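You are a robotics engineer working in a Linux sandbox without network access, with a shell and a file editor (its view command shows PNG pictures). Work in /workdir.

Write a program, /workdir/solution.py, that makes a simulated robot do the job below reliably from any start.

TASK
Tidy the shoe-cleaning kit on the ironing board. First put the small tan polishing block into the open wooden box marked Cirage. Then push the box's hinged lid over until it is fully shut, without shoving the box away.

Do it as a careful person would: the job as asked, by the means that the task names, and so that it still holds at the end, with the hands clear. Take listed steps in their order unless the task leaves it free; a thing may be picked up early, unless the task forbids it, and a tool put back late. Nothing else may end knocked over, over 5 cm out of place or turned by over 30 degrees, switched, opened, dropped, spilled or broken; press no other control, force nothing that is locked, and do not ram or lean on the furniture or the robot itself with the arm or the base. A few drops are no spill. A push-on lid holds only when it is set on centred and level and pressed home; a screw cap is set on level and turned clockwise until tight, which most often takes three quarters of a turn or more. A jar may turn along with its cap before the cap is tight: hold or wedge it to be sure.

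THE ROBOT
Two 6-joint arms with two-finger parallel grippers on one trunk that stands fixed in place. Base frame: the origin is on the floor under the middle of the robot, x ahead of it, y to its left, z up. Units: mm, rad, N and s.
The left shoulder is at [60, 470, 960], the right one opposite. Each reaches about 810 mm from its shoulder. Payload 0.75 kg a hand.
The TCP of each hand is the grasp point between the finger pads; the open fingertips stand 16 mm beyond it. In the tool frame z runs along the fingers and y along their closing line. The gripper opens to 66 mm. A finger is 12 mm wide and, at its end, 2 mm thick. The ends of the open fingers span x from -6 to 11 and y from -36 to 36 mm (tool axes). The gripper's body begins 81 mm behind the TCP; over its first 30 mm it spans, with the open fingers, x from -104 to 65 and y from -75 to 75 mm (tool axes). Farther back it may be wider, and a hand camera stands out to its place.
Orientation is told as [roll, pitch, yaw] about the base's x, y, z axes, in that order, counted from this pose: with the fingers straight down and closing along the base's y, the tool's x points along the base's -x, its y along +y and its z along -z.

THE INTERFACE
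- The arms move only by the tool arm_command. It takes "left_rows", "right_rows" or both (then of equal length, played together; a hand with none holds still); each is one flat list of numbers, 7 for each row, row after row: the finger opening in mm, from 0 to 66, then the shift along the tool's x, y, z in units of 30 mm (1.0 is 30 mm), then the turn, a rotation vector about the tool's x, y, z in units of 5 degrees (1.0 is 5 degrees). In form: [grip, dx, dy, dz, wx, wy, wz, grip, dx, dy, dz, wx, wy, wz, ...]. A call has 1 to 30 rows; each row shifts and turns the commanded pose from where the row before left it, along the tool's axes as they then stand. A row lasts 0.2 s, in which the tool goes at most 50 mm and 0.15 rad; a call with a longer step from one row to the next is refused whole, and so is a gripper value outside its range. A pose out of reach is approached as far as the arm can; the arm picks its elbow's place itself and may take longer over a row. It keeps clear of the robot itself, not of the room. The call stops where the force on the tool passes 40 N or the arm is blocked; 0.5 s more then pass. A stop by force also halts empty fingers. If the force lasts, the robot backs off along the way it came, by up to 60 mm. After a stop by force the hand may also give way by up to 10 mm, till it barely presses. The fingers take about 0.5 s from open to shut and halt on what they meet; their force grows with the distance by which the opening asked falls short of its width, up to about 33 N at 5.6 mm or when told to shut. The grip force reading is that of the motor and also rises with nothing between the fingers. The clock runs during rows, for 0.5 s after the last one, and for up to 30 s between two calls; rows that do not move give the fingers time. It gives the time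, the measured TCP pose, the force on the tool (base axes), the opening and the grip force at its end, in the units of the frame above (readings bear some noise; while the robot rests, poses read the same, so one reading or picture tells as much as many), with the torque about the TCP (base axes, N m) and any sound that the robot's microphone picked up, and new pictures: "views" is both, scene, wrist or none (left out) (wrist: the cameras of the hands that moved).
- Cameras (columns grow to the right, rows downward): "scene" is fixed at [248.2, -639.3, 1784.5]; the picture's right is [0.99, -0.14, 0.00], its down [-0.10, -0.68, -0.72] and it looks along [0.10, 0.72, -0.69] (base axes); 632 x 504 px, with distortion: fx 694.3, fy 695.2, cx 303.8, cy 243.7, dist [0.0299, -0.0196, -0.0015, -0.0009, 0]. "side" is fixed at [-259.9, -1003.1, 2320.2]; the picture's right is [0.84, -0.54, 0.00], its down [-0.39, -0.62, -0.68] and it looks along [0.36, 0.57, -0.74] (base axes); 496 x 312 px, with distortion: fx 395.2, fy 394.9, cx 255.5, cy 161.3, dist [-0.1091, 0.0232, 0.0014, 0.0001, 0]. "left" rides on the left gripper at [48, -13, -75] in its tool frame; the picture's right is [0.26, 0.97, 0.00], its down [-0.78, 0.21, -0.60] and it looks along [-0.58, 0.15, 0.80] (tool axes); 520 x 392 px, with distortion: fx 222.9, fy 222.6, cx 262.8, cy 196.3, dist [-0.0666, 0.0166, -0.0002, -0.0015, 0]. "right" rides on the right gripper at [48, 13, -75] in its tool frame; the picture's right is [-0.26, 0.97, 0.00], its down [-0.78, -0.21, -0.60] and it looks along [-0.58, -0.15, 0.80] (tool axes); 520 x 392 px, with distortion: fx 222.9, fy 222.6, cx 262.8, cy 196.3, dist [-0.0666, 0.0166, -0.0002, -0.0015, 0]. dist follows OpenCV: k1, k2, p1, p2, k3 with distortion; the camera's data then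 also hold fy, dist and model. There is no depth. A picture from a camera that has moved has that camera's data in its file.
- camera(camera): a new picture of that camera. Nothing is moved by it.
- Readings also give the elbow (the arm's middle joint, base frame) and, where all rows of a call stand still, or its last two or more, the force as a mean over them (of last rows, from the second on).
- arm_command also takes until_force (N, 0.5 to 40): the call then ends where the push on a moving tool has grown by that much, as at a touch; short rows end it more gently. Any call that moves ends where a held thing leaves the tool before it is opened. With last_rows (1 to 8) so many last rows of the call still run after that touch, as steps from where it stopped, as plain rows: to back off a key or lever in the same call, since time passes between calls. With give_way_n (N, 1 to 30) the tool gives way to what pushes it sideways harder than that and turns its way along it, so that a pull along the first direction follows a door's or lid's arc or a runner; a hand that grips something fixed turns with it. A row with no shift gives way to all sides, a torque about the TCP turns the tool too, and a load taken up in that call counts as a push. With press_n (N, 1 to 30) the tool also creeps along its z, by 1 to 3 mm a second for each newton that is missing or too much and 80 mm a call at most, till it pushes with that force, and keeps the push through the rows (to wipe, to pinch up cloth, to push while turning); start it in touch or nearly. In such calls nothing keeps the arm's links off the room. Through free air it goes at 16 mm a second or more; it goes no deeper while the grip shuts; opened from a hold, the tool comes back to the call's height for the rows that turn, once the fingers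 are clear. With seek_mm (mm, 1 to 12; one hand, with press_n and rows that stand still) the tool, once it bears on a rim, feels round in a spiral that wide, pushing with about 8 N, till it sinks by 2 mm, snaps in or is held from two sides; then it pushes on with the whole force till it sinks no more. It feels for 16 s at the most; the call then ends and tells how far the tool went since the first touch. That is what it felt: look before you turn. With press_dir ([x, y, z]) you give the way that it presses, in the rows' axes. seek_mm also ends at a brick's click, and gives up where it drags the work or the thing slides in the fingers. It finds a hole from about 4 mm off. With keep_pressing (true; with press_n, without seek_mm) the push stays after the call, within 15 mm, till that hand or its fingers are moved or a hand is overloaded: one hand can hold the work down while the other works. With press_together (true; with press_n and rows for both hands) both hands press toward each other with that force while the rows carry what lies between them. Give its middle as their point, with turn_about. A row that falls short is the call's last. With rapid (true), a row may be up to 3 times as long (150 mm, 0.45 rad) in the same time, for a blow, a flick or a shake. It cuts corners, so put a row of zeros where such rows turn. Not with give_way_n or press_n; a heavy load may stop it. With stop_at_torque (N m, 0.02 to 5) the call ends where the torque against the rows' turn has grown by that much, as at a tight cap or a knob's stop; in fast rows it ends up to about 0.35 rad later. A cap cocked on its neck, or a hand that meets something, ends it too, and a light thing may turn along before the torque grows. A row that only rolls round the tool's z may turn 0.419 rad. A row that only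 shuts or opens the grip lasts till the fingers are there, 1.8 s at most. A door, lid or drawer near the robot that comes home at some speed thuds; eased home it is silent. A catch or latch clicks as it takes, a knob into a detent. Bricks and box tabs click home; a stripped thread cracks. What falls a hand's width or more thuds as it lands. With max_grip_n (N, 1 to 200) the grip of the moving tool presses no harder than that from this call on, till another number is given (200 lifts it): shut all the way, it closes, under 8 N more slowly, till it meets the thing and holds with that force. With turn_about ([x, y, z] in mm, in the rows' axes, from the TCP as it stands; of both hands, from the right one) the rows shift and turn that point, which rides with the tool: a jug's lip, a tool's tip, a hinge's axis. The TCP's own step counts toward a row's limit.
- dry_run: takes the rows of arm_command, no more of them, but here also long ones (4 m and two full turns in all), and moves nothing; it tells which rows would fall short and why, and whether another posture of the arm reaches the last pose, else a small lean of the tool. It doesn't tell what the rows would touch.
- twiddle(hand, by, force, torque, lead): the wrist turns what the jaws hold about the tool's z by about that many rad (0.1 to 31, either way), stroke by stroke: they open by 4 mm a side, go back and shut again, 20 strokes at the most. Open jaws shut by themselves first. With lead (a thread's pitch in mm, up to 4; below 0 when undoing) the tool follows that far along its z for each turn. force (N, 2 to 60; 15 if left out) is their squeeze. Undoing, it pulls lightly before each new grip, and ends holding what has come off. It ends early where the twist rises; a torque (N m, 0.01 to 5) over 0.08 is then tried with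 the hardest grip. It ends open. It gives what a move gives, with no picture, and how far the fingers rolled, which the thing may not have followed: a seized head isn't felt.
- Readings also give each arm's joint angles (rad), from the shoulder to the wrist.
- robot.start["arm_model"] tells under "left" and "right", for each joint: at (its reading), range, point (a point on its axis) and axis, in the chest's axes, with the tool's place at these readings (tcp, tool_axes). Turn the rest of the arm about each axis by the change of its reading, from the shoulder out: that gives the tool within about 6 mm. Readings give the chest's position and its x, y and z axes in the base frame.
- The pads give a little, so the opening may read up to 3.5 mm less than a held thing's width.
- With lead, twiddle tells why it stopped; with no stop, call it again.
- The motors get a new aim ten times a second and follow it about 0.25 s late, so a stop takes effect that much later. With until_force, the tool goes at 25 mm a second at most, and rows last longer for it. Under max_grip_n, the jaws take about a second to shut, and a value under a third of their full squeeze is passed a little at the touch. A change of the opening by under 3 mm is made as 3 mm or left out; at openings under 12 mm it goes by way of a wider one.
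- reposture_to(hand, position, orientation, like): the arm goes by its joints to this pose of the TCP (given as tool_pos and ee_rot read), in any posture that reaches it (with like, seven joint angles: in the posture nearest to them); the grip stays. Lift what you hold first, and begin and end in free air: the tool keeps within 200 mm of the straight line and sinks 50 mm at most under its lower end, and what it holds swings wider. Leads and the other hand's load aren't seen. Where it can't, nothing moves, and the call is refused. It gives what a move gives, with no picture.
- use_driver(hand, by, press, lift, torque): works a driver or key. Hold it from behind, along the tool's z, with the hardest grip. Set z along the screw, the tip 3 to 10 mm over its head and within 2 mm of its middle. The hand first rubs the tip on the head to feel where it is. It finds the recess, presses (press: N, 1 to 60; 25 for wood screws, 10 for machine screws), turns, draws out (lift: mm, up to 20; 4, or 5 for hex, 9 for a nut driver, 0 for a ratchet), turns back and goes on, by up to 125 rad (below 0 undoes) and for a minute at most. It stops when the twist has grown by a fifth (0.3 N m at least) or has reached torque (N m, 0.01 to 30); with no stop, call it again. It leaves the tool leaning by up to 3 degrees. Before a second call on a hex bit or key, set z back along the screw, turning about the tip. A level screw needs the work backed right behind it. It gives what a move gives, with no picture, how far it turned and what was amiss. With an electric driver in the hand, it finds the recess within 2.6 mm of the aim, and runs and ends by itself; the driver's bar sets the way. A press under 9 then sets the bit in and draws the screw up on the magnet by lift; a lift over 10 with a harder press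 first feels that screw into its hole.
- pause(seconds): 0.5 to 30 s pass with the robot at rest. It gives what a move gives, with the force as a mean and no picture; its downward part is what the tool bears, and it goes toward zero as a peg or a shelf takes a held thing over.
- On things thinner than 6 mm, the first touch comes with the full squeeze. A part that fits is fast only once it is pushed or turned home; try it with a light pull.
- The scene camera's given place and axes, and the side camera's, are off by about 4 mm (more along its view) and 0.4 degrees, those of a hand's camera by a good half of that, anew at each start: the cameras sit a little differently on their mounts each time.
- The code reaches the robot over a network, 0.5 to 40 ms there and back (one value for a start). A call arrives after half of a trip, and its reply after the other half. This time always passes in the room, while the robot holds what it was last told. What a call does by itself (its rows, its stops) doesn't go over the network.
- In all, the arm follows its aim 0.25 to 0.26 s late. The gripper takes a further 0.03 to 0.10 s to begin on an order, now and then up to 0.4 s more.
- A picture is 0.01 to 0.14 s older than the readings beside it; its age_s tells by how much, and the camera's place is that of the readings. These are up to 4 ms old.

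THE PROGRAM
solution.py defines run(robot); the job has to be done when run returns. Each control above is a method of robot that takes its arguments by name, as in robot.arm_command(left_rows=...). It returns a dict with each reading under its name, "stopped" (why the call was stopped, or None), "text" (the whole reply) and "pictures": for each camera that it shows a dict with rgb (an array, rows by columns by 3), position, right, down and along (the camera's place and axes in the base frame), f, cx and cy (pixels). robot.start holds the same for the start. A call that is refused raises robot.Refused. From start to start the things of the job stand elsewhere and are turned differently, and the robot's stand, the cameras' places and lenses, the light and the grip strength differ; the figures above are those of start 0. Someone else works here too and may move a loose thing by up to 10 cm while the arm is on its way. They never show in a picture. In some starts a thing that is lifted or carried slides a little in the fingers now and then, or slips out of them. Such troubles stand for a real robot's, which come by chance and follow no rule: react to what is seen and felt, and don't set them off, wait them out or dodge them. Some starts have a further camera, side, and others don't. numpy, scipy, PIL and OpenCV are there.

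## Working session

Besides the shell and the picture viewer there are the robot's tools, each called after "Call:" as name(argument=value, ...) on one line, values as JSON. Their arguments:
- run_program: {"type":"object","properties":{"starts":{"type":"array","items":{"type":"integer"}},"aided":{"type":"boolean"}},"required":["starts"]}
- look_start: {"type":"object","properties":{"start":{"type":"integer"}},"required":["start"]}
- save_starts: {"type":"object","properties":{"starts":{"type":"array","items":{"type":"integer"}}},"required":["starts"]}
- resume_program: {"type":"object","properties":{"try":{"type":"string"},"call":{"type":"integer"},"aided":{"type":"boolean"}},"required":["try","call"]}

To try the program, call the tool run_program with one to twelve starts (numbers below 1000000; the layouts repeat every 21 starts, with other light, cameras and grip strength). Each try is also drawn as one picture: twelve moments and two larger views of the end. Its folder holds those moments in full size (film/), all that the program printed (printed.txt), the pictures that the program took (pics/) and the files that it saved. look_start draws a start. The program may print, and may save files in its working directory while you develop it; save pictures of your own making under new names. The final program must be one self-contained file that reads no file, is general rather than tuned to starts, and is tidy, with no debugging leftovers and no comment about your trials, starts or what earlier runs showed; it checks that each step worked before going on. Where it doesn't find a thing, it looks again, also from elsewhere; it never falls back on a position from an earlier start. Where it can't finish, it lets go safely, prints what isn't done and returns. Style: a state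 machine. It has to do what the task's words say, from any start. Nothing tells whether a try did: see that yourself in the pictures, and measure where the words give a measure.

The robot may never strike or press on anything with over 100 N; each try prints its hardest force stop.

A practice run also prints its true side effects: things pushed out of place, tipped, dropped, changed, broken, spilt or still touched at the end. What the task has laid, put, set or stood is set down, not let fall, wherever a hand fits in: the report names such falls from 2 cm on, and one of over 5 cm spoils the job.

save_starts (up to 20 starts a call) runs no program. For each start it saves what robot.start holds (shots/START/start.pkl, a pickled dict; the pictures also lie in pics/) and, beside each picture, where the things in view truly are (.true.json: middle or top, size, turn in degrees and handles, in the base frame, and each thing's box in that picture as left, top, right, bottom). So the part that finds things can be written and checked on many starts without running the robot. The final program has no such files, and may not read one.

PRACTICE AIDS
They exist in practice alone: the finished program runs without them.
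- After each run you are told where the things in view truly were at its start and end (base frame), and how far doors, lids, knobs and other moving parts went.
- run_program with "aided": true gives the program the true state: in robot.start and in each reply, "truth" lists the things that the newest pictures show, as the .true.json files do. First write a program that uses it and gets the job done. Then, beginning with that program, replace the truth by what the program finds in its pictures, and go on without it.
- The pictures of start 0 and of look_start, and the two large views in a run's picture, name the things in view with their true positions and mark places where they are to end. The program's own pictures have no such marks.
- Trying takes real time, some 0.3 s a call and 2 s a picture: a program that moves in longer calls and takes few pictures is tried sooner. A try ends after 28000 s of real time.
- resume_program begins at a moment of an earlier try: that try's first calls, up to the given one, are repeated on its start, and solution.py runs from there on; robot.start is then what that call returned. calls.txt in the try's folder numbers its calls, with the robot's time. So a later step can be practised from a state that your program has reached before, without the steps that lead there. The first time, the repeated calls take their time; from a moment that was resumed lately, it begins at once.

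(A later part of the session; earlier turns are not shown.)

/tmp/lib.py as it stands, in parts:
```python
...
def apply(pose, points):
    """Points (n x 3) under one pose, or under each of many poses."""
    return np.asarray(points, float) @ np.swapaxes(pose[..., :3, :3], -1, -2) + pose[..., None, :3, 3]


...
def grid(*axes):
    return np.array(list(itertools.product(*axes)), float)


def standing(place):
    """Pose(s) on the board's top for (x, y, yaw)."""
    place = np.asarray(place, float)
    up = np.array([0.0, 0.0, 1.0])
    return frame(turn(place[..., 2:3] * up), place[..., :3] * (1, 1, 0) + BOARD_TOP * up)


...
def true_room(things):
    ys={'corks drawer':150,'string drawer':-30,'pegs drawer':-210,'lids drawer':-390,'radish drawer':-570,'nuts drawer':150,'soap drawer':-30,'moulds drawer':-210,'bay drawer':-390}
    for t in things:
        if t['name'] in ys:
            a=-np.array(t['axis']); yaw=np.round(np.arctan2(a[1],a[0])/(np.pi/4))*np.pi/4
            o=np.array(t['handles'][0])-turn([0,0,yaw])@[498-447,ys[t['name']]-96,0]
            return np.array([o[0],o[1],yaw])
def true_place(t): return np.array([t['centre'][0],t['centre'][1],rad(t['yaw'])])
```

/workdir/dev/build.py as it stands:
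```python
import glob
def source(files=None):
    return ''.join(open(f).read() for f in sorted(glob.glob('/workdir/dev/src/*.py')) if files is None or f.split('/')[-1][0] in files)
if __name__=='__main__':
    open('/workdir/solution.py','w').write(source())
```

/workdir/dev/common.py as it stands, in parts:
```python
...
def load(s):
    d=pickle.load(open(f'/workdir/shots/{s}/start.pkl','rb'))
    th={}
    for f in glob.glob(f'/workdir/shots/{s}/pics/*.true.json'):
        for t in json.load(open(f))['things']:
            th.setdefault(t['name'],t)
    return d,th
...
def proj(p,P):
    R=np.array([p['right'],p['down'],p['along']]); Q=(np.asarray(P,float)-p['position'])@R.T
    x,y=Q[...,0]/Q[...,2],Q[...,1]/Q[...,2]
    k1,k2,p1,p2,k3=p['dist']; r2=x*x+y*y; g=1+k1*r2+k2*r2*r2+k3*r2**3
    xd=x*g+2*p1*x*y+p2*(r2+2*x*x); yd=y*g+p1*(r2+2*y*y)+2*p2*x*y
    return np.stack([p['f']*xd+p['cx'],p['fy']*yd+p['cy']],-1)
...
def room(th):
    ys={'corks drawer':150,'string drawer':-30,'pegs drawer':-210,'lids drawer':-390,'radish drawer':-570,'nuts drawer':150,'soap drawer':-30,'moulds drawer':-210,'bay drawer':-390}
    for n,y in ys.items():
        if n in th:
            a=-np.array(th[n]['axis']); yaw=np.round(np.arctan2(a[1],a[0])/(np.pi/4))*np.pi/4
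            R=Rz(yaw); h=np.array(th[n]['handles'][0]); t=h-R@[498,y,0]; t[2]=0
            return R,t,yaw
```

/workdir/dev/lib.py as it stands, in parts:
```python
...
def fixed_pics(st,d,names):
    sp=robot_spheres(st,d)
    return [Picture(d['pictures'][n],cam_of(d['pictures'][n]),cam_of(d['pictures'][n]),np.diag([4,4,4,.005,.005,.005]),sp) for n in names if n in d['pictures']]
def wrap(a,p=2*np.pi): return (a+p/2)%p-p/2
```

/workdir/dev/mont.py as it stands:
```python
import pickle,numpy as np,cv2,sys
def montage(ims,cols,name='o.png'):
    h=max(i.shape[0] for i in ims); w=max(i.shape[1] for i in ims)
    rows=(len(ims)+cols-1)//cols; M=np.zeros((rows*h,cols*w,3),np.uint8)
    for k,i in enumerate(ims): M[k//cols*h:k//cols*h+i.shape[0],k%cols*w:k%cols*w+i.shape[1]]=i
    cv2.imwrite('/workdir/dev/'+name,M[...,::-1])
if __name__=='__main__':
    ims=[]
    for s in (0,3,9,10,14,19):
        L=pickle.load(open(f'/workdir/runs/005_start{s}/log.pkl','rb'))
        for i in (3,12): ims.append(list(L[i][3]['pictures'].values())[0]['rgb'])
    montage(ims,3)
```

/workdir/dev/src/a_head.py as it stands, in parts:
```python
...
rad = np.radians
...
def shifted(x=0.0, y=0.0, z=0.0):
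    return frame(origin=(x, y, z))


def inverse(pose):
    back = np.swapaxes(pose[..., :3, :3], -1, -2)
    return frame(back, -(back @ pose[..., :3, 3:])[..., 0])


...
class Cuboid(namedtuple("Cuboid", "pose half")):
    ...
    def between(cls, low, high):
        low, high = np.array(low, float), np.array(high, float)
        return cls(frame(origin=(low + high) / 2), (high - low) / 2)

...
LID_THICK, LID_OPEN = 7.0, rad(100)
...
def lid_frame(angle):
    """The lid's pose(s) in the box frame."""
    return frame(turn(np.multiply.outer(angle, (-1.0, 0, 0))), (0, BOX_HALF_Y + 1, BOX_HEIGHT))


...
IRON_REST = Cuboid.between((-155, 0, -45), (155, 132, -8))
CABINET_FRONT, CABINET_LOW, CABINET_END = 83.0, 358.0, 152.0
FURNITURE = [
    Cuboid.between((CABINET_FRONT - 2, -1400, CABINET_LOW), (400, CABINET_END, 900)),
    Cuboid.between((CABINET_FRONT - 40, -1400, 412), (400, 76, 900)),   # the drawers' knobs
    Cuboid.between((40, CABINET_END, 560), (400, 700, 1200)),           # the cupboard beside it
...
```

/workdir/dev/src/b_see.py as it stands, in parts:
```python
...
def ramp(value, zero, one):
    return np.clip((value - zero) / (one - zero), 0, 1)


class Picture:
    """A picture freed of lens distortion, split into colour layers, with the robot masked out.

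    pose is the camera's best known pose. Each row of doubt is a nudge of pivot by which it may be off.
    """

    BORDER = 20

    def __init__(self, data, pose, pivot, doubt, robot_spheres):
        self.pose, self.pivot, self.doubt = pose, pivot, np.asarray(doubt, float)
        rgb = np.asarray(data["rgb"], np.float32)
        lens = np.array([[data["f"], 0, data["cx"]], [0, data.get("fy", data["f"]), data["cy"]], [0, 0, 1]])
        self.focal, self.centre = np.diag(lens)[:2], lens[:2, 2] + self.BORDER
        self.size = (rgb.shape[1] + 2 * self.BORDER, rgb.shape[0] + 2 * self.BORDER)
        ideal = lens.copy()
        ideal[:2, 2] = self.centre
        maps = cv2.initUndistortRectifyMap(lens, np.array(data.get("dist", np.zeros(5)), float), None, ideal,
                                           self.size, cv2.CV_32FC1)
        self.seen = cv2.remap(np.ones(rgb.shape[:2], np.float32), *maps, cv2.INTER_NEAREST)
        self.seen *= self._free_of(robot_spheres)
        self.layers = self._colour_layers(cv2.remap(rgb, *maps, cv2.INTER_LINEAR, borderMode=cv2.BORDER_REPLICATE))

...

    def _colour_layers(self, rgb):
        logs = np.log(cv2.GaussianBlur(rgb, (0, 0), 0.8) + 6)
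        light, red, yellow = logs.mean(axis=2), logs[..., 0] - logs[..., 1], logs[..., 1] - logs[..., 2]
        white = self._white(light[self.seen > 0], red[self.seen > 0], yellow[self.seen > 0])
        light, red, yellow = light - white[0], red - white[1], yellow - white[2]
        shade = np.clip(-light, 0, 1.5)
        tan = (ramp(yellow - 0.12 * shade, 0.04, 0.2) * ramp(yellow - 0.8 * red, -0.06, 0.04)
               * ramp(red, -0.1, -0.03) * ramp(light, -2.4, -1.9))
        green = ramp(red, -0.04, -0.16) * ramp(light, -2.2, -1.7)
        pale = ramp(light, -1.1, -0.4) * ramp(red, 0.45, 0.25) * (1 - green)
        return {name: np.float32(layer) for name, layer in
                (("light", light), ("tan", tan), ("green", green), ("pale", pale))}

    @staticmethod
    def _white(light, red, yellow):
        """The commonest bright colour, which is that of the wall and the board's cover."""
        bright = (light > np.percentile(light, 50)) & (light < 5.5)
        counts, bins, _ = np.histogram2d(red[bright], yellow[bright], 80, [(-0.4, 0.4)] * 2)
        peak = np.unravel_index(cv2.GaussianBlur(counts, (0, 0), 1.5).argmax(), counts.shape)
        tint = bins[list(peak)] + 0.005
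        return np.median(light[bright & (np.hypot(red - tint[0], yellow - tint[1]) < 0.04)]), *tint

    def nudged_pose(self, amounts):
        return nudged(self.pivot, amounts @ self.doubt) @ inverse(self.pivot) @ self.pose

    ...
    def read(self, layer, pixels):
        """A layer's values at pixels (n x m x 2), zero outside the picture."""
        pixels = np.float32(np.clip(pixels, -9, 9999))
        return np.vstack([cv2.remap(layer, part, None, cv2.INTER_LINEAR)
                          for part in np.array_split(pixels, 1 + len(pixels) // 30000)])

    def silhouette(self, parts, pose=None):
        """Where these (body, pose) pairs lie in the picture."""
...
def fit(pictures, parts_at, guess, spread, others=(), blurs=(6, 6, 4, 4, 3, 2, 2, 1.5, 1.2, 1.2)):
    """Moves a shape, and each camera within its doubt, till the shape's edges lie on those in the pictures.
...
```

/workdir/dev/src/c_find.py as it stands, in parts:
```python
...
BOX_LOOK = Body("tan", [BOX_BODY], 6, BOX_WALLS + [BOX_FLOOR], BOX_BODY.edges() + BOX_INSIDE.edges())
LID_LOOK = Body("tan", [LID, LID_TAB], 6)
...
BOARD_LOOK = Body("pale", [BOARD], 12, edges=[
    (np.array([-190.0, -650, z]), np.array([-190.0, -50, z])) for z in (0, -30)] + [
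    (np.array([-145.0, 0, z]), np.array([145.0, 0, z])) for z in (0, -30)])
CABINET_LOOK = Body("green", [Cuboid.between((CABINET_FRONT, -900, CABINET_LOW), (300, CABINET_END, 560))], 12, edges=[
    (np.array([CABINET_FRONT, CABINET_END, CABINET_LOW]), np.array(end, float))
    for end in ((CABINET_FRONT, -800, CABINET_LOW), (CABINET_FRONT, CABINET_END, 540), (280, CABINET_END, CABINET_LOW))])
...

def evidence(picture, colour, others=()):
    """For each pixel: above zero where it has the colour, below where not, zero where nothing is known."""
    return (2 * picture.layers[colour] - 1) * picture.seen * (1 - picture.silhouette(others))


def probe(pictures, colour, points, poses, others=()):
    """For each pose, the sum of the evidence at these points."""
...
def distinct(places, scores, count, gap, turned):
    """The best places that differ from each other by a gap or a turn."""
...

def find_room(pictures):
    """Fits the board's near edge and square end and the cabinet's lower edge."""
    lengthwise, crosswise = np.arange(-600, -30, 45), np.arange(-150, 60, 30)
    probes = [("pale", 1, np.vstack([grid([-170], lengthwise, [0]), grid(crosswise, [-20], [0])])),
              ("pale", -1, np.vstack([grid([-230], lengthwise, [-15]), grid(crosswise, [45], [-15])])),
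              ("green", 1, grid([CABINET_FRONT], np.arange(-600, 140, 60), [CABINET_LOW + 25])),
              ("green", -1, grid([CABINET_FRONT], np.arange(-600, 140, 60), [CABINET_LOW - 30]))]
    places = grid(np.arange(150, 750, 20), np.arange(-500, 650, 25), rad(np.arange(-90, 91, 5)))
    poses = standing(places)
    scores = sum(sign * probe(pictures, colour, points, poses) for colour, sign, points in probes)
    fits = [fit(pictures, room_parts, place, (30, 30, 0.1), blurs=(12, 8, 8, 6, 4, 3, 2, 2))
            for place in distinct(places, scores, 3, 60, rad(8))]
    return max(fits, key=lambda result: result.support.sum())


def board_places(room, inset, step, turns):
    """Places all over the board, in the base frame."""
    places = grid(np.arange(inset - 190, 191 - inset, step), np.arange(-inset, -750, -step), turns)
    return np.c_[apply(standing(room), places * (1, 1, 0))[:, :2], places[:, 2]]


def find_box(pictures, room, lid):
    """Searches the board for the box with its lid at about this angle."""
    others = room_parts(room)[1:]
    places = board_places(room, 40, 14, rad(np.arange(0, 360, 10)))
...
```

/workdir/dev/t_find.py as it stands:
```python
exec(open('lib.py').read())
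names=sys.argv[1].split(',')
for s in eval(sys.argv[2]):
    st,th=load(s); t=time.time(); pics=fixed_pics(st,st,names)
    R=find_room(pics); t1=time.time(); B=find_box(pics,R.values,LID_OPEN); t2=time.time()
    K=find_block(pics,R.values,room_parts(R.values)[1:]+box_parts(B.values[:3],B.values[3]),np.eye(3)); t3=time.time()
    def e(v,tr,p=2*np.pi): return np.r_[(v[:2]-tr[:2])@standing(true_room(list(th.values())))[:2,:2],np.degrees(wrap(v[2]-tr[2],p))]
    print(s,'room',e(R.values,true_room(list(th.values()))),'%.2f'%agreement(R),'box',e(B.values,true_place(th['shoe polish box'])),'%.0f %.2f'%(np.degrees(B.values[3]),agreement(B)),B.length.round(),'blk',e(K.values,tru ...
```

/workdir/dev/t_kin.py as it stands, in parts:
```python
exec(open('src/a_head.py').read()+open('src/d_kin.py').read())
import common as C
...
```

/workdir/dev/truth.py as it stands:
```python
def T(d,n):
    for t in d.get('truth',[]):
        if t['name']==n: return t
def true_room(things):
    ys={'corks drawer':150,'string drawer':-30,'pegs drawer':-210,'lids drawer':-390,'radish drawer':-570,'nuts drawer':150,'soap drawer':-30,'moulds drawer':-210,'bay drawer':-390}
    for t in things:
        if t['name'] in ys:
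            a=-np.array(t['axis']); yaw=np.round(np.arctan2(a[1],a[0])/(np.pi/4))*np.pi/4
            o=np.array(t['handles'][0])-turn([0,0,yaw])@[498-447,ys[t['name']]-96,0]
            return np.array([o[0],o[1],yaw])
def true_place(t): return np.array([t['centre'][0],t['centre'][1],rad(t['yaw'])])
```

View /workdir/dev/o.png

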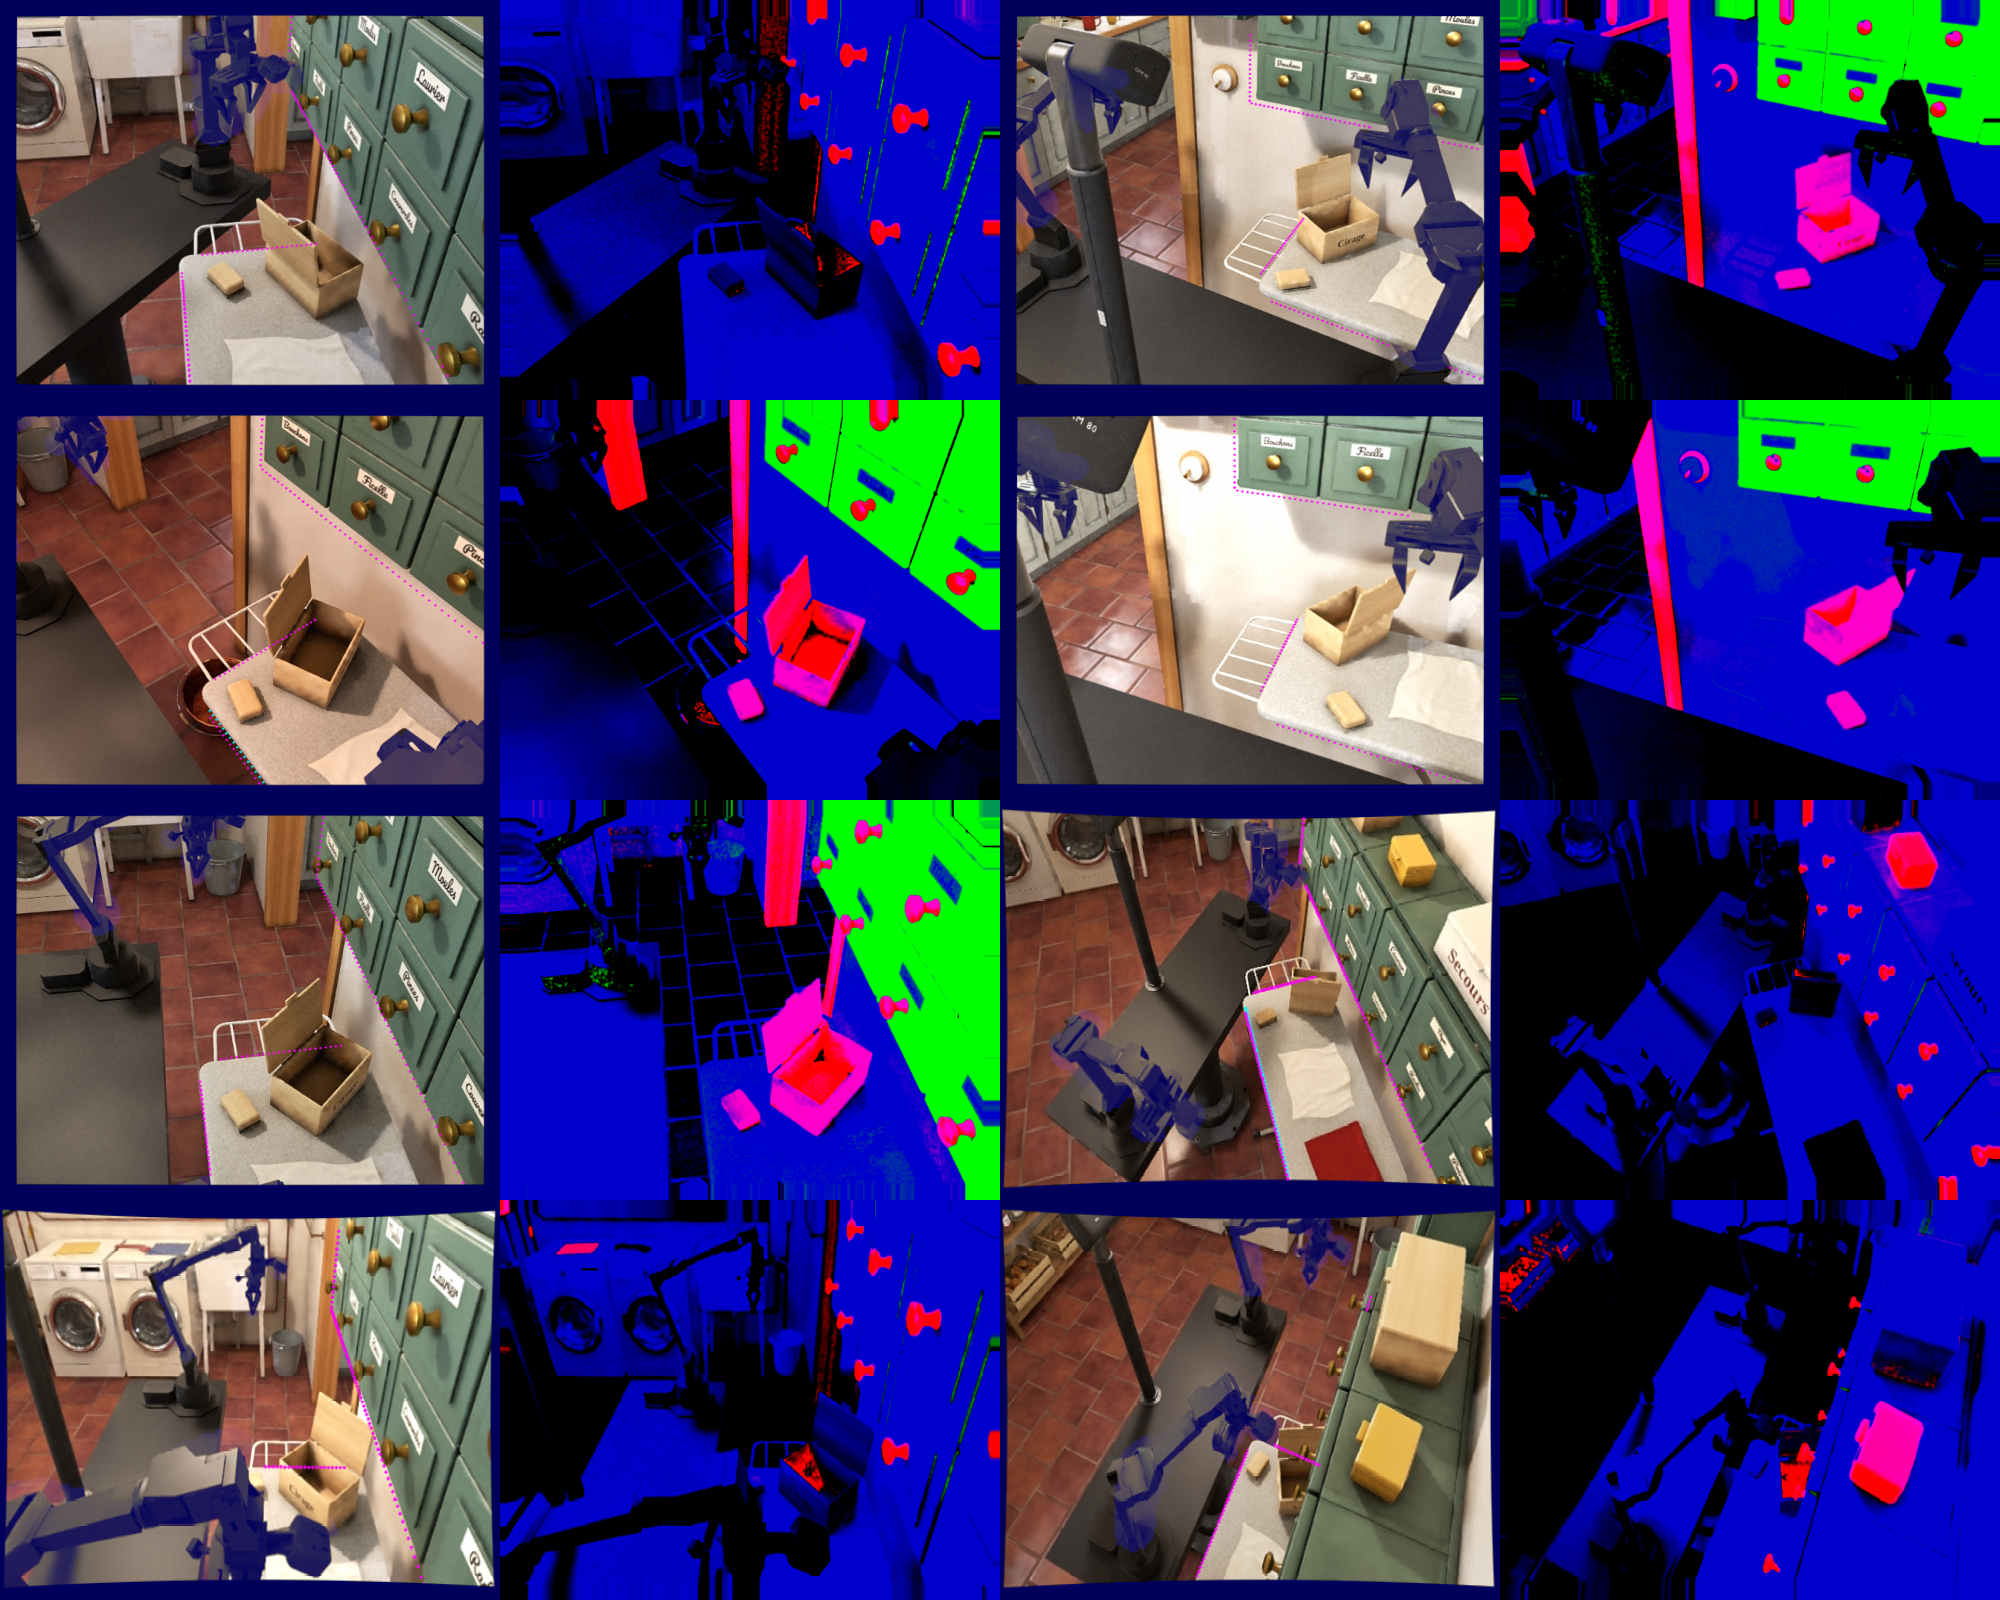

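```bash
cd /workdir/dev; cat > t_white.py <<'E'
exec(open('lib.py').read())
np.set_printoptions(precision=2,suppress=True,linewidth=220)
def logs(rgb):
    l=np.log(cv2.GaussianBlur(np.float32(rgb),(0,0),0.8)+6); return l.mean(2),l[...,0]-l[...,1],l[...,1]-l[...,2]
def board_tint(p,room):
    from common import proj
    P=apply(standing(room),grid(np.arange(-170,170,10),np.arange(-230,-20,10),[0])); P=P[(P-p['position'])@p['along']>50]; uv=proj(p,P).round().astype(int)
    h,w=p['rgb'].shape[:2]; uv=uv[(uv[:,0]>0)&(uv[:,0]<w)&(uv[:,1]>0)&(uv[:,1]<h)]
    if len(uv)<50: return np.full(3,np.nan)
    L,a,b=[x[uv[:,1],uv[:,0]] for x in logs(p['rgb'])]
    k=L>np.percentile(L,90)-0.6; k&=b<np.percentile(b[k],40)
    return np.array([np.median(x[k]) for x in (L,a,b)])
for s in (0,3,9,14):
    st,th=load(s); room=true_room(list(th.values())); L=pickle.load(open(f'/workdir/runs/005_start{s}/log.pkl','rb'))
    W=np.array([board_tint(list(d['pictures'].values())[0],room) for *_,d in L])
    print(s); print(W.T)
W=[]
for s in range(40):
    st,th=load(s); room=true_room(list(th.values()))
    W.append(np.concatenate([board_tint(st['pictures'][c],room) for c in ('scene','side','left','right')]))
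W=np.array(W); print(np.nanmin(W,0)); print(np.nanmedian(W,0)); print(np.nanmax(W,0)); print(W[:12])
E
python t_white.py 2>&1 | grep -v Warn
```

```text
0
[[5.36 5.23 5.36 5.3  5.23 5.33 5.25 5.21 5.28 5.31 5.38 5.27 5.3  5.23 5.38 5.29 5.3  5.35 5.36 5.24 5.29 5.29 5.31 5.23]
 [0.05 0.07 0.06 0.07 0.05 0.06 0.05 0.06 0.05 0.05 0.06 0.06 0.06 0.05 0.06 0.06 0.06 0.06 0.06 0.06 0.07 0.05 0.05 0.06]
 [0.09 0.12 0.1  0.11 0.09 0.11 0.09 0.11 0.09 0.09 0.1  0.1  0.1  0.1  0.1  0.1  0.1  0.1  0.1  0.1  0.12 0.1  0.09 0.1 ]]
3
[[5.44 5.38 5.3  5.34 5.46 5.44 5.41 5.41 5.31 5.45 5.36 5.38 5.39 5.39 5.43 5.44 5.37 5.33 5.43 5.35 5.41 5.37 5.34 5.45]
 [0.05 0.05 0.05 0.05 0.05 0.05 0.07 0.05 0.05 0.05 0.05 0.06 0.05 0.05 0.05 0.05 0.06 0.05 0.05 0.05 0.05 0.05 0.06 0.06]
 [0.09 0.08 0.09 0.1  0.09 0.09 0.13 0.1  0.1  0.08 0.09 0.11 0.08 0.09 0.09 0.09 0.1  0.1  0.09 0.1  0.08 0.09 0.11 0.1 ]]
9
[[5.34 5.31 5.31 5.26 5.28 5.3  5.21 5.21 5.3  5.3  4.64 5.23 5.31 5.33 5.12 5.12 5.34 5.26 5.24 5.34 5.28 5.09 5.3  5.31]
 [0.08 0.07 0.07 0.07 0.1  0.08 0.07 0.12 0.07 0.07 0.29 0.07 0.06 0.07 0.16 0.12 0.07 0.07 0.07 0.06 0.07 0.18 0.07 0.07]
 [0.11 0.1  0.1  0.11 0.16 0.11 0.1  0.17 0.1  0.1  0.42 0.11 0.09 0.09 0.24 0.15 0.09 0.1  0.09 0.09 0.1  0.26 0.1  0.1 ]]
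14
[[5.1  5.24 5.11 5.14 5.07 5.21 5.17 5.15 5.13 5.18 5.22 5.1  5.07 5.19 5.21 5.21 5.15 5.15 5.25 5.16 5.07 5.17 5.22 5.16]
 [0.04 0.03 0.03 0.03 0.03 0.03 0.02 0.03 0.03 0.03 0.03 0.03 0.04 0.02 0.03 0.03 0.03 0.03 0.03 0.03 0.03 0.03 0.02 0.03]
 [0.08 0.07 0.07 0.07 0.07 0.07 0.07 0.07 0.07 0.07 0.08 0.08 0.08 0.06 0.07 0.07 0.07 0.06 0.07 0.08 0.08 0.07 0.07 0.07]]
[ 5.11 -0.18 -0.05  5.07  0.02  0.07  3.34 -0.01 -0.01  4.7   0.02  0.07]
[5.25 0.06 0.1  5.25 0.07 0.11 5.16 0.08 0.11 5.25 0.06 0.1 ]
[5.45 0.17 0.15 5.51 0.14 0.15 5.38 0.33 0.46 5.39 0.12 0.13]
[[ 5.27  0.05  0.09  5.26  0.05  0.09  5.38  0.07  0.1   5.37  0.05  0.09]
 [ 5.25  0.05  0.11  5.09  0.11  0.11  5.14  0.09  0.12   nan   nan   nan]
 [ 5.28  0.07  0.09  5.51  0.02  0.12   nan   nan   nan  5.3   0.02  0.08]
 [ 5.33  0.06  0.09  5.36  0.05  0.11   nan   nan   nan  5.39  0.05  0.08]
 [ 5.29  0.07  0.11  5.07  0.11  0.13  3.81  0.12  0.1   5.29  0.06  0.11]
 [ 5.14  0.06  0.08  5.35  0.09  0.1    nan   nan   nan  5.22  0.06  0.08]
 [ 5.16  0.04  0.11  5.15  0.06  0.12  5.28  0.07  0.12   nan   nan   nan]
 [ 5.44  0.07  0.09  5.39  0.09  0.1    nan   nan   nan  5.28  0.06  0.07]
 [ 5.23  0.17  0.15  5.15  0.08  0.13   nan   nan   nan  5.04  0.1   0.11]
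 [ 5.25  0.07  0.11  5.19  0.05  0.09  5.3   0.07  0.09   nan   nan   nan]
 [ 5.13  0.1   0.14  5.35  0.08  0.12  5.23  0.08  0.11   nan   nan   nan]
 [ 5.15  0.07  0.11  5.24  0.08  0.12  5.24 -0.01  0.06   nan   nan   nan]]
```

```bash
cd /workdir/dev; python - <<'E'
s=open('src/b_see.py').read()
s=s.replace('''class Picture:
''','''class WhiteBalance:
    """One camera's white: the commonest bright colour so far, which is that of the wall and the board."""

    def __init__(self):
        self.tints = np.linspace(-0.3, 0.3, 61)
        self.counts = np.zeros((61, 61))

    def update(self, light, red, yellow):
        bright = (light > min(4.95, np.percentile(light, 85))) & (light < 5.5)
        self.counts += np.histogram2d(red[bright], yellow[bright], 61, [(-0.305, 0.305)] * 2)[0]
        plausible = np.exp(-0.5 * np.add.outer((self.tints - 0.05) ** 2, (self.tints - 0.08) ** 2) / 0.12 ** 2)
        peak = np.unravel_index((cv2.GaussianBlur(self.counts, (0, 0), 1.5) * plausible).argmax(), self.counts.shape)
        return np.clip(np.percentile(light, 92), 5.05, 5.4), *self.tints[list(peak)]


class Picture:
''')
s=s.replace("def __init__(self, data, pose, pivot, doubt, robot_spheres):","def __init__(self, data, pose, pivot, doubt, robot_spheres, balance):")
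s=s.replace("self.layers = self._colour_layers(cv2.remap(rgb, *maps, cv2.INTER_LINEAR, borderMode=cv2.BORDER_REPLICATE))",
"self.layers = self._colour_layers(cv2.remap(rgb, *maps, cv2.INTER_LINEAR, None, cv2.BORDER_REPLICATE), balance)")
s=s.replace("def _colour_layers(self, rgb):","def _colour_layers(self, rgb, balance):").replace("white = self._white(light","white = balance.update(light")
a=s.index("    @staticmethod\n    def _white"); b=s.index("    def nudged_pose")
s=s[:a]+s[b:]
s=s.replace("pale = ramp(light, -1.1, -0.4)","pale = ramp(light, -1.0, -0.4)")
open('src/b_see.py','w').write(s)
s=open('src/c_find.py').read()
a=s.index("def find_room"); b=s.index("def board_places")
s=s[:a]+'''def find_room(pictures):
    """Searches for the board's near edge and end, and the cabinet's lower edge, end and knobs; then fits them."""
    lengthwise, crosswise = np.arange(-600, -30, 45), np.arange(-160, 0, 25)
    below, beside = np.arange(-600, 140, 60), np.arange(CABINET_LOW + 20, 560, 25)
    probes = [("pale", 1, np.vstack([grid([-172], lengthwise, [0]), grid(crosswise, [-20, -60], [0])])),
              ("pale", -1, np.vstack([grid([-225], lengthwise, [-15]), grid(crosswise, [45, 85], [-10])])),
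              ("green", 1, np.vstack([grid([CABINET_FRONT], below, [CABINET_LOW + 25]),
                                      grid([CABINET_FRONT], [CABINET_END - 25], beside)])),
              ("green", -1, np.vstack([grid([CABINET_FRONT], below, [CABINET_LOW - 20]),
                                       grid([CABINET_FRONT], [CABINET_END + 25], beside)])),
              ("tan", 2, KNOBS)]

    def best_of(places, count):
        poses = standing(places)
        scores = sum(weight * probe(pictures, colour, points, poses) for colour, weight, points in probes)
        return distinct(places, scores, count, 50, rad(4))

    coarse = best_of(grid(np.arange(150, 750, 20), np.arange(-500, 650, 25), rad(np.arange(-90, 91, 4))), 12)
    around = grid(np.arange(-18, 19, 6), np.arange(-24, 25, 6), rad(np.arange(-3, 3.1, 1)))
    place, = best_of(np.vstack([place + around for place in coarse]), 1)
    return fit(pictures, room_parts, place, (6, 6, 0.02), blurs=(5, 4, 3, 2, 2))


'''+s[b:]
s=s.replace('''def evidence(picture, colour, others=()):
    """For each pixel: above zero where it has the colour, below where not, zero where nothing is known."""
    return (2 * picture.layers[colour] - 1) * picture.seen * (1 - picture.silhouette(others))''',
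'''def evidence(picture, colour, others=()):
    """For each pixel: above zero where it has the colour, below where not, zero where nothing is known."""
    return (2 * picture.layers[colour] - 1) * picture.seen * (1 - picture.silhouette(others))''')
open('src/c_find.py','w').write(s)
s=open('src/a_head.py').read()
s=s.replace("FURNITURE = [","KNOBS = grid([60], 54 - 180 * np.arange(5), [443, 593])\nFURNITURE = [")
open('src/a_head.py','w').write(s)
s=open('lib.py').read()
s=s.replace(".005]),sp)",".005]),sp,WhiteBalance())")
open('lib.py','w').write(s)
E
cat > t_cab.py <<'E'
exec(open('lib.py').read())
# calibrate the room's shapes against the true room frame
out=[]
for s in range(40):
    st,th=load(s); pics=fixed_pics(st,st,['scene','side']); room=standing(true_room(list(th.values())))
    box=standing(true_place(th['shoe polish box']))
    def at(v): return [(BOARD_LOOK,room@shifted(v[0],v[1],0)),(CABINET_LOOK,room@shifted(v[2],v[3],v[4])),(BOX_LOOK,box),(LID_LOOK,box@lid_frame(LID_OPEN))]
    f=fit(pics,at,np.zeros(5),np.full(5,10.),blurs=(8,6,4,3,2,2)); out.append(f.values)
    if s<3: print([(n,apply(inverse(room),t['handles'])[0].round()) for n,t in th.items() if 'drawer' in n])
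out=np.array(out); print(np.median(out,0),np.percentile(out,[15,85],0))
E
python t_cab.py
```

```text
[('lids drawer', array([  51., -486.,  443.])), ('radish drawer', array([  51., -666.,  443.])), ('pegs drawer', array([  51., -306.,  443.])), ('bay drawer', array([  51., -486.,  593.])), ('leek drawer', array([  51., -846.,  443.])), ('thyme drawer', array([  51., -666.,  593.]))]
[('corks drawer', array([ 51.,  54., 443.])), ('string drawer', array([  51., -126.,  443.])), ('nuts drawer', array([ 51.,  54., 593.])), ('soap drawer', array([  51., -126.,  593.])), ('pegs drawer', array([  50., -306.,  443.]))]
[('pegs drawer', array([  51., -306.,  443.])), ('string drawer', array([  51., -126.,  443.])), ('moulds drawer', array([  51., -306.,  593.])), ('lids drawer', array([  51., -486.,  443.])), ('soap drawer', array([  51., -126.,  593.])), ('corks drawer', array([ 51.,  54., 443.]))]
[-0.9 -2.4  1.  -4.   9.2] [[-3.1 -6.3 -0.6 -8.2  6.2]
 [ 1.1 -0.7  3.9 -1.9 11.3]]
```

```bash
cd /workdir/dev; python - <<'E'
s=open('src/a_head.py').read()
s=s.replace("CABINET_FRONT, CABINET_LOW, CABINET_END = 83.0, 358.0, 152.0","CABINET_FRONT, CABINET_LOW, CABINET_END = 84.0, 367.0, 147.0")
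s=s.replace("Cuboid.between((CABINET_FRONT - 2, -1400, CABINET_LOW), (400, CABINET_END, 900)),","Cuboid.between((CABINET_FRONT - 4, -1400, CABINET_LOW - 7), (400, CABINET_END + 5, 900)),")
s=s.replace("Cuboid.between((CABINET_FRONT - 40, -1400, 412), (400, 76, 900)),   # the drawers' knobs","Cuboid.between((CABINET_FRONT - 42, -1400, 422), (400, 76, 900)),   # the drawers' knobs")
open('src/a_head.py','w').write(s)
E
export OMP_NUM_THREADS=1; (python t_find.py scene 'range(40)' > /tmp/f1.txt 2>&1 &) ; python t_find.py scene,side 'range(40)' > /tmp/f2.txt 2>&1; cut -d't' -f1 /tmp/f1.txt; echo; cut -d't' -f1 /tmp/f2.txt
```

```text
0 room [-2.7  4.8 -0.1] 0.78 box [1.3 4.8 0.3] 100 0.77 [150.] blk [-0.2  1.6 -0.8] 0.93 [46.] 
1 room [-14.4  -2.1   0.3] 0.90 box [-7.7 -0.5  0.5] 98 0.75 [92.] blk [-7.5 -4.2 -0.9] 0.94 [25.] 
2 room [-0.9 16.6  1.4] 0.92 box [ 7.7  5.4 -1.2] 99 0.77 [135.] blk [6.1 6.  1.6] 0.96 [31.] 
3 room [-41.8 -23.9  -2.8] 0.61 box [  8.  -10.3   1.5] 99 0.78 [116.] blk [11.1 -4.4 -1.3] 0.90 [38.] 
4 room [-15.6  -8.9   0.1] 0.86 box [-7.2 -3.3  0.5] 99 0.80 [177.] blk [-10.2  -6.7  -0.3] 0.96 [31.] 
5 room [ 3.8  0.4 -0. ] 0.89 box [13.8 -8.3 -0.6] 101 0.96 [95.] blk [7.1 1.6 0.4] 0.95 [38.] 
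6 room [-3.5 -7.9  0.2] 0.84 box [ 2.   4.5 -0.4] 99 0.89 [91.] blk [3.  0.1 0.1] 0.92 [41.] 
7 room [ 5.  -6.5  0.9] 0.81 box [ 9.2 -3.1  0. ] 101 0.81 [203.] blk [ 6.5 -2.   1.4] 0.95 [36.] 
8 room [ 3.3  2.2 -0.1] 0.80 box [13.5 11.6  0.1] 100 0.80 [148.] blk [11.4  9.1 -0.1] 0.93 [46.] 
9 room [-6.4  3.2 -0.3] 0.79 box [ 0.5  6.2 -0.6] 99 0.73 [81.] blk [-0.1  2.7  1.5] 0.92 [42.] 
10 room [5.  4.6 0.1] 0.90 box [13.2  3.1 -0.1] 100 0.78 [128.] blk [11.6  1.8  1.5] 0.95 [43.] 
11 room [-10.7   9.7   0.3] 0.89 box [ 3.3 29.8  0. ] 101 0.92 [71.] blk [-5.4  9.5 -0. ] 0.95 [32.] 
12 room [ 2.3  2.9 -0.6] 0.91 box [15.5 22.2 -0.4] 101 0.86 [149.] blk [6.9 7.8 3.3] 0.92 [42.] 
13 room [-1.5 -6.5 -0.3] 0.74 box [10.7 -2.3  0.8] 100 0.86 [139.] blk [ -1.4 -13.   -3.2] 0.94 [34.] 
14 room [-4.7 10.   0. ] 0.81 box [6.5 9.3 0.1] 101 0.77 [167.] blk [ 3.6  8.3 -0.4] 0.93 [55.] 
15 room [-3.8  1.9 -0. ] 0.80 box [ 2.3 14.3  0. ] 100 0.87 [62.] blk [ 2.6  7.9 -1.8] 0.93 [31.] 
16 room [ 9.2 -3.7 -0.6] 0.85 box [7.1 4.5 0.5] 100 0.95 [87.] blk [-0.6 -0.8 -0.1] 0.93 [56.] 
17 room [-13.   -3.    0.7] 0.82 box [ 3.5 -6.6  0.7] 99 0.81 [140.] blk [-1.3 -9.1  0.8] 0.92 [58.] 
18 room [ 1.7 -8.6 -0.8] 0.75 box [ 0.5 -4.   0.3] 100 0.95 [62.] blk [11.5  0.4  1.4] 0.95 [19.] 
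19 room [ 3.4 -9.4 -0. ] 0.91 box [ 2.2 -8.3 -0.5] 100 0.95 [63.] blk [  7.7 -10.6  -0.4] 0.96 [30.] 
20 room [ -6.6 -12.5  -0.1] 0.83 box [ -3.3 -14.3  -0.5] 100 0.75 [149.] blk [-3.9 -6.5 -0.4] 0.95 [45.] 
21 room [-5.4  2.9 -0.2] 0.77 box [ 9.7 14.   0.4] 100 0.85 [166.] blk [3.1 4.5 0.1] 0.93 [43.] 
22 room [ 7.8  8.4 -0.5] 0.88 box [16.9 14.9 -0.1] 99 0.86 [164.] blk [13.1  9.9 -0. ] 0.94 [36.] 
23 room [-71.4 443.3   0.7] 0.71 box [4.3 3.3 0.6] 100 0.95 [58.] blk [ 5.4  1.  -1.1] 0.94 [43.] 
24 room [ 5.7 10.4  0.1] 0.85 box [ 23.1 -10.9  -0. ] 100 0.94 [71.] blk [13.6  4.7 -2.2] 0.94 [32.] 
25 room [ 3.1 -3.6  0. ] 0.68 box [ 5.1 -1.1 -0.2] 100 0.80 [180.] blk [ 0.4 -7.1 -0.6] 0.94 [31.] 
26 room [-5.6 -7.8  0.4] 0.86 box [ -4.6 -12.2  -0.2] 99 0.83 [114.] blk [-0.7  3.7 -2.5] 0.95 [28.] 
27 room [1.7 3.1 0.1] 0.80 box [ 9.  11.8 -0.7] 100 0.93 [90.] blk [13.3  8.1 -0.6] 0.94 [42.] 
28 room [1.8 1.3 0.3] 0.84 box [ 6.8 -1.3 -0.2] 99 0.71 [154.] blk [ 3.8 -0.   0.9] 0.94 [36.] 
29 room [11.7 -1.5 -0.5] 0.78 box [ 3.  -9.8 -0.1] 101 0.97 [70.] blk [10.2 -0.4  0.1] 0.94 [47.] 
30 room [ 1.7  2.9 -0.6] 0.84 box [12.8 15.9 -0.4] 99 0.88 [67.] blk [ 7.6  6.5 -2.1] 0.94 [34.] 
31 room [ 13.1 111.8  -0.5] 0.78 box [ 6.1 -1.6 -0.2] 101 0.81 [135.] blk [ 7.2  0.6 -0.8] 0.96 [42.] 
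32 room [ 4.6 -1.   0.3] 0.85 box [23.6  6.8 -0.2] 100 0.70 [124.] blk [9.8 4.  0.7] 0.93 [42.] 
33 room [-16.6  -6.8   0.5] 0.92 box [ 0.7 21.1 -0.1] 101 0.88 [159.] blk [-7.5  4.6  1.5] 0.90 [38.] 
34 room [ 1.9 -0.3 -0.2] 0.77 box [5.4 1.3 0.2] 101 0.82 [172.] blk [ 3.5 -4.8  3.2] 0.95 [54.] 
35 room [-11.3   2.3  -0.5] 0.77 box [ 3.4 10.7 -0.5] 100 0.78 [154.] blk [2.  9.4 0.1] 0.91 [43.] 
36 room [-6.9 -0.9 -0.2] 0.83 box [-4.4 19.7 -1.4] 100 0.92 [86.] blk [-5.3  8.7 -0.2] 0.92 [38.] 
37 room [-4.8 -1.1  0. ] 0.84 box [1.6 4.9 0.7] 101 0.70 [155.] blk [-2.3 -0.5  2.4] 0.93 [38.] 
38 room [-7.8  3.5  0.1] 0.89 box [  6.9 -14.   -0.6] 100 0.76 [135.] blk [-0.2 -4.3 -0.9] 0.95 [33.] 
39 room [-12.8   4.9   0.4] 0.88 box [-2.5 18.8 -0.2] 100 0.95 [126.] blk [-5.6 13.5 -1.3] 0.92 [43.] 

0 room [-6.7 -7.3  0. ] 0.83 box [1.9 6.5 0.4] 100 0.75 [150.  48.] blk [-1.3 -1.9 -0.8] 0.93 [46. 14.] 
1 room [-7.6 -0.7  0.2] 0.91 box [-1.1  2.3  0.5] 98 0.77 [ 93. 115.] blk [-0.2 -0.2  0.9] 0.95 [25. 22.] 
2 room [-0.1 -1.7  1.1] 0.68 box [ 8.8 -1.4  0. ] 100 0.81 [136.  51.] blk [ 5.4  1.7 -0.7] 0.93 [30. 30.] 
3 room [-33.  -24.   -1.2] 0.67 box [ 3.  -2.2  1.3] 98 0.79 [116.  94.] blk [ 2.9 -1.8 -1.6] 0.91 [38. 22.] 
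4 room [-8.3 -2.3 -0. ] 0.83 box [-2.2 -0.6 -0.3] 100 0.77 [168. 112.] blk [-2.8 -2.1  0.4] 0.95 [31. 27.] 
5 room [-0.  -0.6 -0.3] 0.83 box [ 3.8  3.3 -0.6] 100 0.93 [95. 27.] blk [ 2.4 -2.3  0.9] 0.94 [38. 24.] 
6 room [-2.8 -2.6  0.1] 0.83 box [ 0.3  3.5 -0.3] 99 0.91 [91. 33.] blk [-0.5 -0.9  0.1] 0.93 [41. 17.] 
7 room [-1.3 -3.9  0.5] 0.83 box [ 3.7 -2.1 -0. ] 100 0.83 [204.  46.] blk [ 3.3 -3.2  1. ] 0.95 [36. 22.] 
8 room [ 3.9  5.7 -0.1] 0.82 box [11.9 11.2  0.3] 100 0.79 [148.  66.] blk [ 7.8  7.7 -0.5] 0.94 [46. 14.] 
9 room [-2.7  3.2  0.1] 0.77 box [ 4.4  1.3 -0.6] 99 0.79 [81. 39.] blk [3.6 4.7 0.2] 0.93 [42. 26.] 
10 room [-0.6 -4.3 -0.2] 0.91 box [ 6.7  0.3 -0.2] 100 0.78 [127.  78.] blk [3.5 0.  1.1] 0.95 [43. 19.] 
11 room [-9.6  1.7  0.2] 0.88 box [ 3.1 15.5  0.3] 101 0.80 [71. 71.] blk [-3.2  7.5 -0.2] 0.95 [32. 22.] 
12 room [-7.5  0.6 -0.1] 0.85 box [12.6 12.8 -0.3] 100 0.81 [151.  99.] blk [1.8 5.1 3.2] 0.92 [42. 19.] 
13 room [ 2.  -1.7 -0.2] 0.77 box [8.9 4.4 0.7] 100 0.76 [139. 128.] blk [ 3.1 -3.1  0.6] 0.95 [25. 13.] 
14 room [-2.3 -1.2  0.1] 0.86 box [7.3 3.6 0.1] 100 0.74 [167.  63.] blk [ 2.9  4.1 -1.1] 0.93 [55. 20.] 
15 room [-1.   1.2 -0.1] 0.83 box [ 2.2 10.2  0.3] 100 0.90 [64. 43.] blk [ 4.7  4.  -1.6] 0.94 [30. 23.] 
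16 room [-0.3 -4.7 -0.2] 0.86 box [3.7 6.7 0.7] 100 0.87 [87. 65.] blk [-0.6 -1.8 -0.1] 0.94 [56. 17.] 
17 room [-0.8 -4.9  0.3] 0.86 box [ 6.1 -2.   0.1] 100 0.85 [141.  70.] blk [ 0.6 -8.3  1.2] 0.93 [58. 20.] 
18 room [-3.8 -4.9  0. ] 0.83 box [ 2.6 -2.1  0.2] 100 0.95 [62. 52.] blk [ 1.8 -2.7 -0.3] 0.94 [19. 20.] 
19 room [ 2.  -2.1 -0.1] 0.83 box [ 2.8 -3.4 -0.6] 100 0.82 [62. 42.] blk [ 5.  -2.3 -0.7] 0.95 [30. 25.] 
20 room [-8.6 -3.  -0. ] 0.82 box [-3.  -7.2 -0.4] 99 0.79 [149.  48.] blk [-4.7 -4.8 -0.9] 0.95 [45. 25.] 
21 room [-1.8  3.1 -0.2] 0.78 box [ 9.3 13.9  0.4] 100 0.83 [166.  65.] blk [3.9 6.2 0.5] 0.93 [43. 14.] 
22 room [ 7.5  3.  -0.5] 0.86 box [18.6 15.7  0.1] 99 0.82 [164.  67.] blk [10.3  9.3  0.2] 0.94 [36. 15.] 
23 room [ 0.4 -5.8  0.6] 0.62 box [2.5 0.7 0.6] 100 0.83 [58. 74.] blk [ 2.9 -0.5 -1.2] 0.94 [43.  5.] 
24 room [6.7 1.3 0. ] 0.84 box [8.5 0.4 0.2] 100 0.94 [72. 27.] blk [13.9 -0.8 -2.9] 0.94 [32. 14.] 
25 room [-0.1 -3.  -0.2] 0.68 box [ 0.8  3.3 -0.2] 98 0.78 [180.  96.] blk [-0.1 -6.5 -0.9] 0.93 [31.  3.] 
26 room [-5.1 -7.5  0.4] 0.72 box [-3.7 -6.8 -0.2] 99 0.86 [114.  64.] blk [-2.1  0.8 -1.3] 0.95 [28. 31.] 
27 room [1.6 3.7 0.1] 0.82 box [ 9.7 12.5 -0.7] 100 0.93 [90. 26.] blk [ 9.1  8.9 -0.4] 0.94 [42. 15.] 
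28 room [-8.5 -3.6 -0.3] 0.80 box [ 1.9 -1.2  0.1] 100 0.74 [151.  51.] blk [ 3.9 -1.7  1.2] 0.94 [36. 28.] 
29 room [-0.2 -3.6  0.5] 0.80 box [ 6.  -1.1 -0.4] 101 0.83 [67. 61.] blk [ 3.9 -0.   0.1] 0.94 [47. 20.] 
30 room [-2.2 -1.2 -0.4] 0.81 box [ 4.1  0.5 -0.3] 99 0.91 [68. 36.] blk [ 3.   0.7 -1.9] 0.95 [34. 18.] 
31 room [-1.5 -1.9 -0. ] 0.82 box [ 8.   1.9 -0. ] 101 0.79 [135.  45.] blk [ 2.4  0.1 -0.8] 0.95 [42. 10.] 
32 room [-0.4  3.8  0. ] 0.85 box [10.5  3.9 -0.2] 100 0.72 [125.  61.] blk [4.1 3.3 0.6] 0.93 [42. 18.] 
33 room [-11.5  -4.7   0.5] 0.91 box [ 1.6 12.7 -0.1] 100 0.83 [160. 112.] blk [-4.   0.7  1.8] 0.92 [39. 25.] 
34 room [-1.6 -0.3 -0.2] 0.83 box [2.5 2.8 0.3] 101 0.78 [172.  50.] blk [ 0.1 -2.5  3.3] 0.95 [54. 12.] 
35 room [-3.6  3.3  0.2] 0.86 box [ 5.5  5.5 -0.3] 100 0.76 [154.  74.] blk [ 1.8  2.9 -0.3] 0.92 [43. 26.] 
36 room [-0.7  3.7 -0.4] 0.85 box [ 2.8 12.1 -1.2] 100 0.93 [86. 68.] blk [ 0.7  7.2 -1.8] 0.93 [38. 31.] 
37 room [-6.9 -4.5 -0. ] 0.84 box [0.7 2.1 0.7] 101 0.74 [156.  37.] blk [-3.9 -3.   2.2] 0.93 [39. 20.] 
38 room [-4.8 -4.2  0.1] 0.87 box [ 4.5 -4.6 -0.5] 100 0.75 [136.  56.] blk [-0.7 -2.2 -0.5] 0.95 [34. 20.] 
39 room [-12.   -0.8   0.2] 0.88 box [-4.2  9.2 -0.4] 100 0.94 [126.  25.] blk [-4.9  7.5  0.4] 0.92 [43. 15.] 
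```

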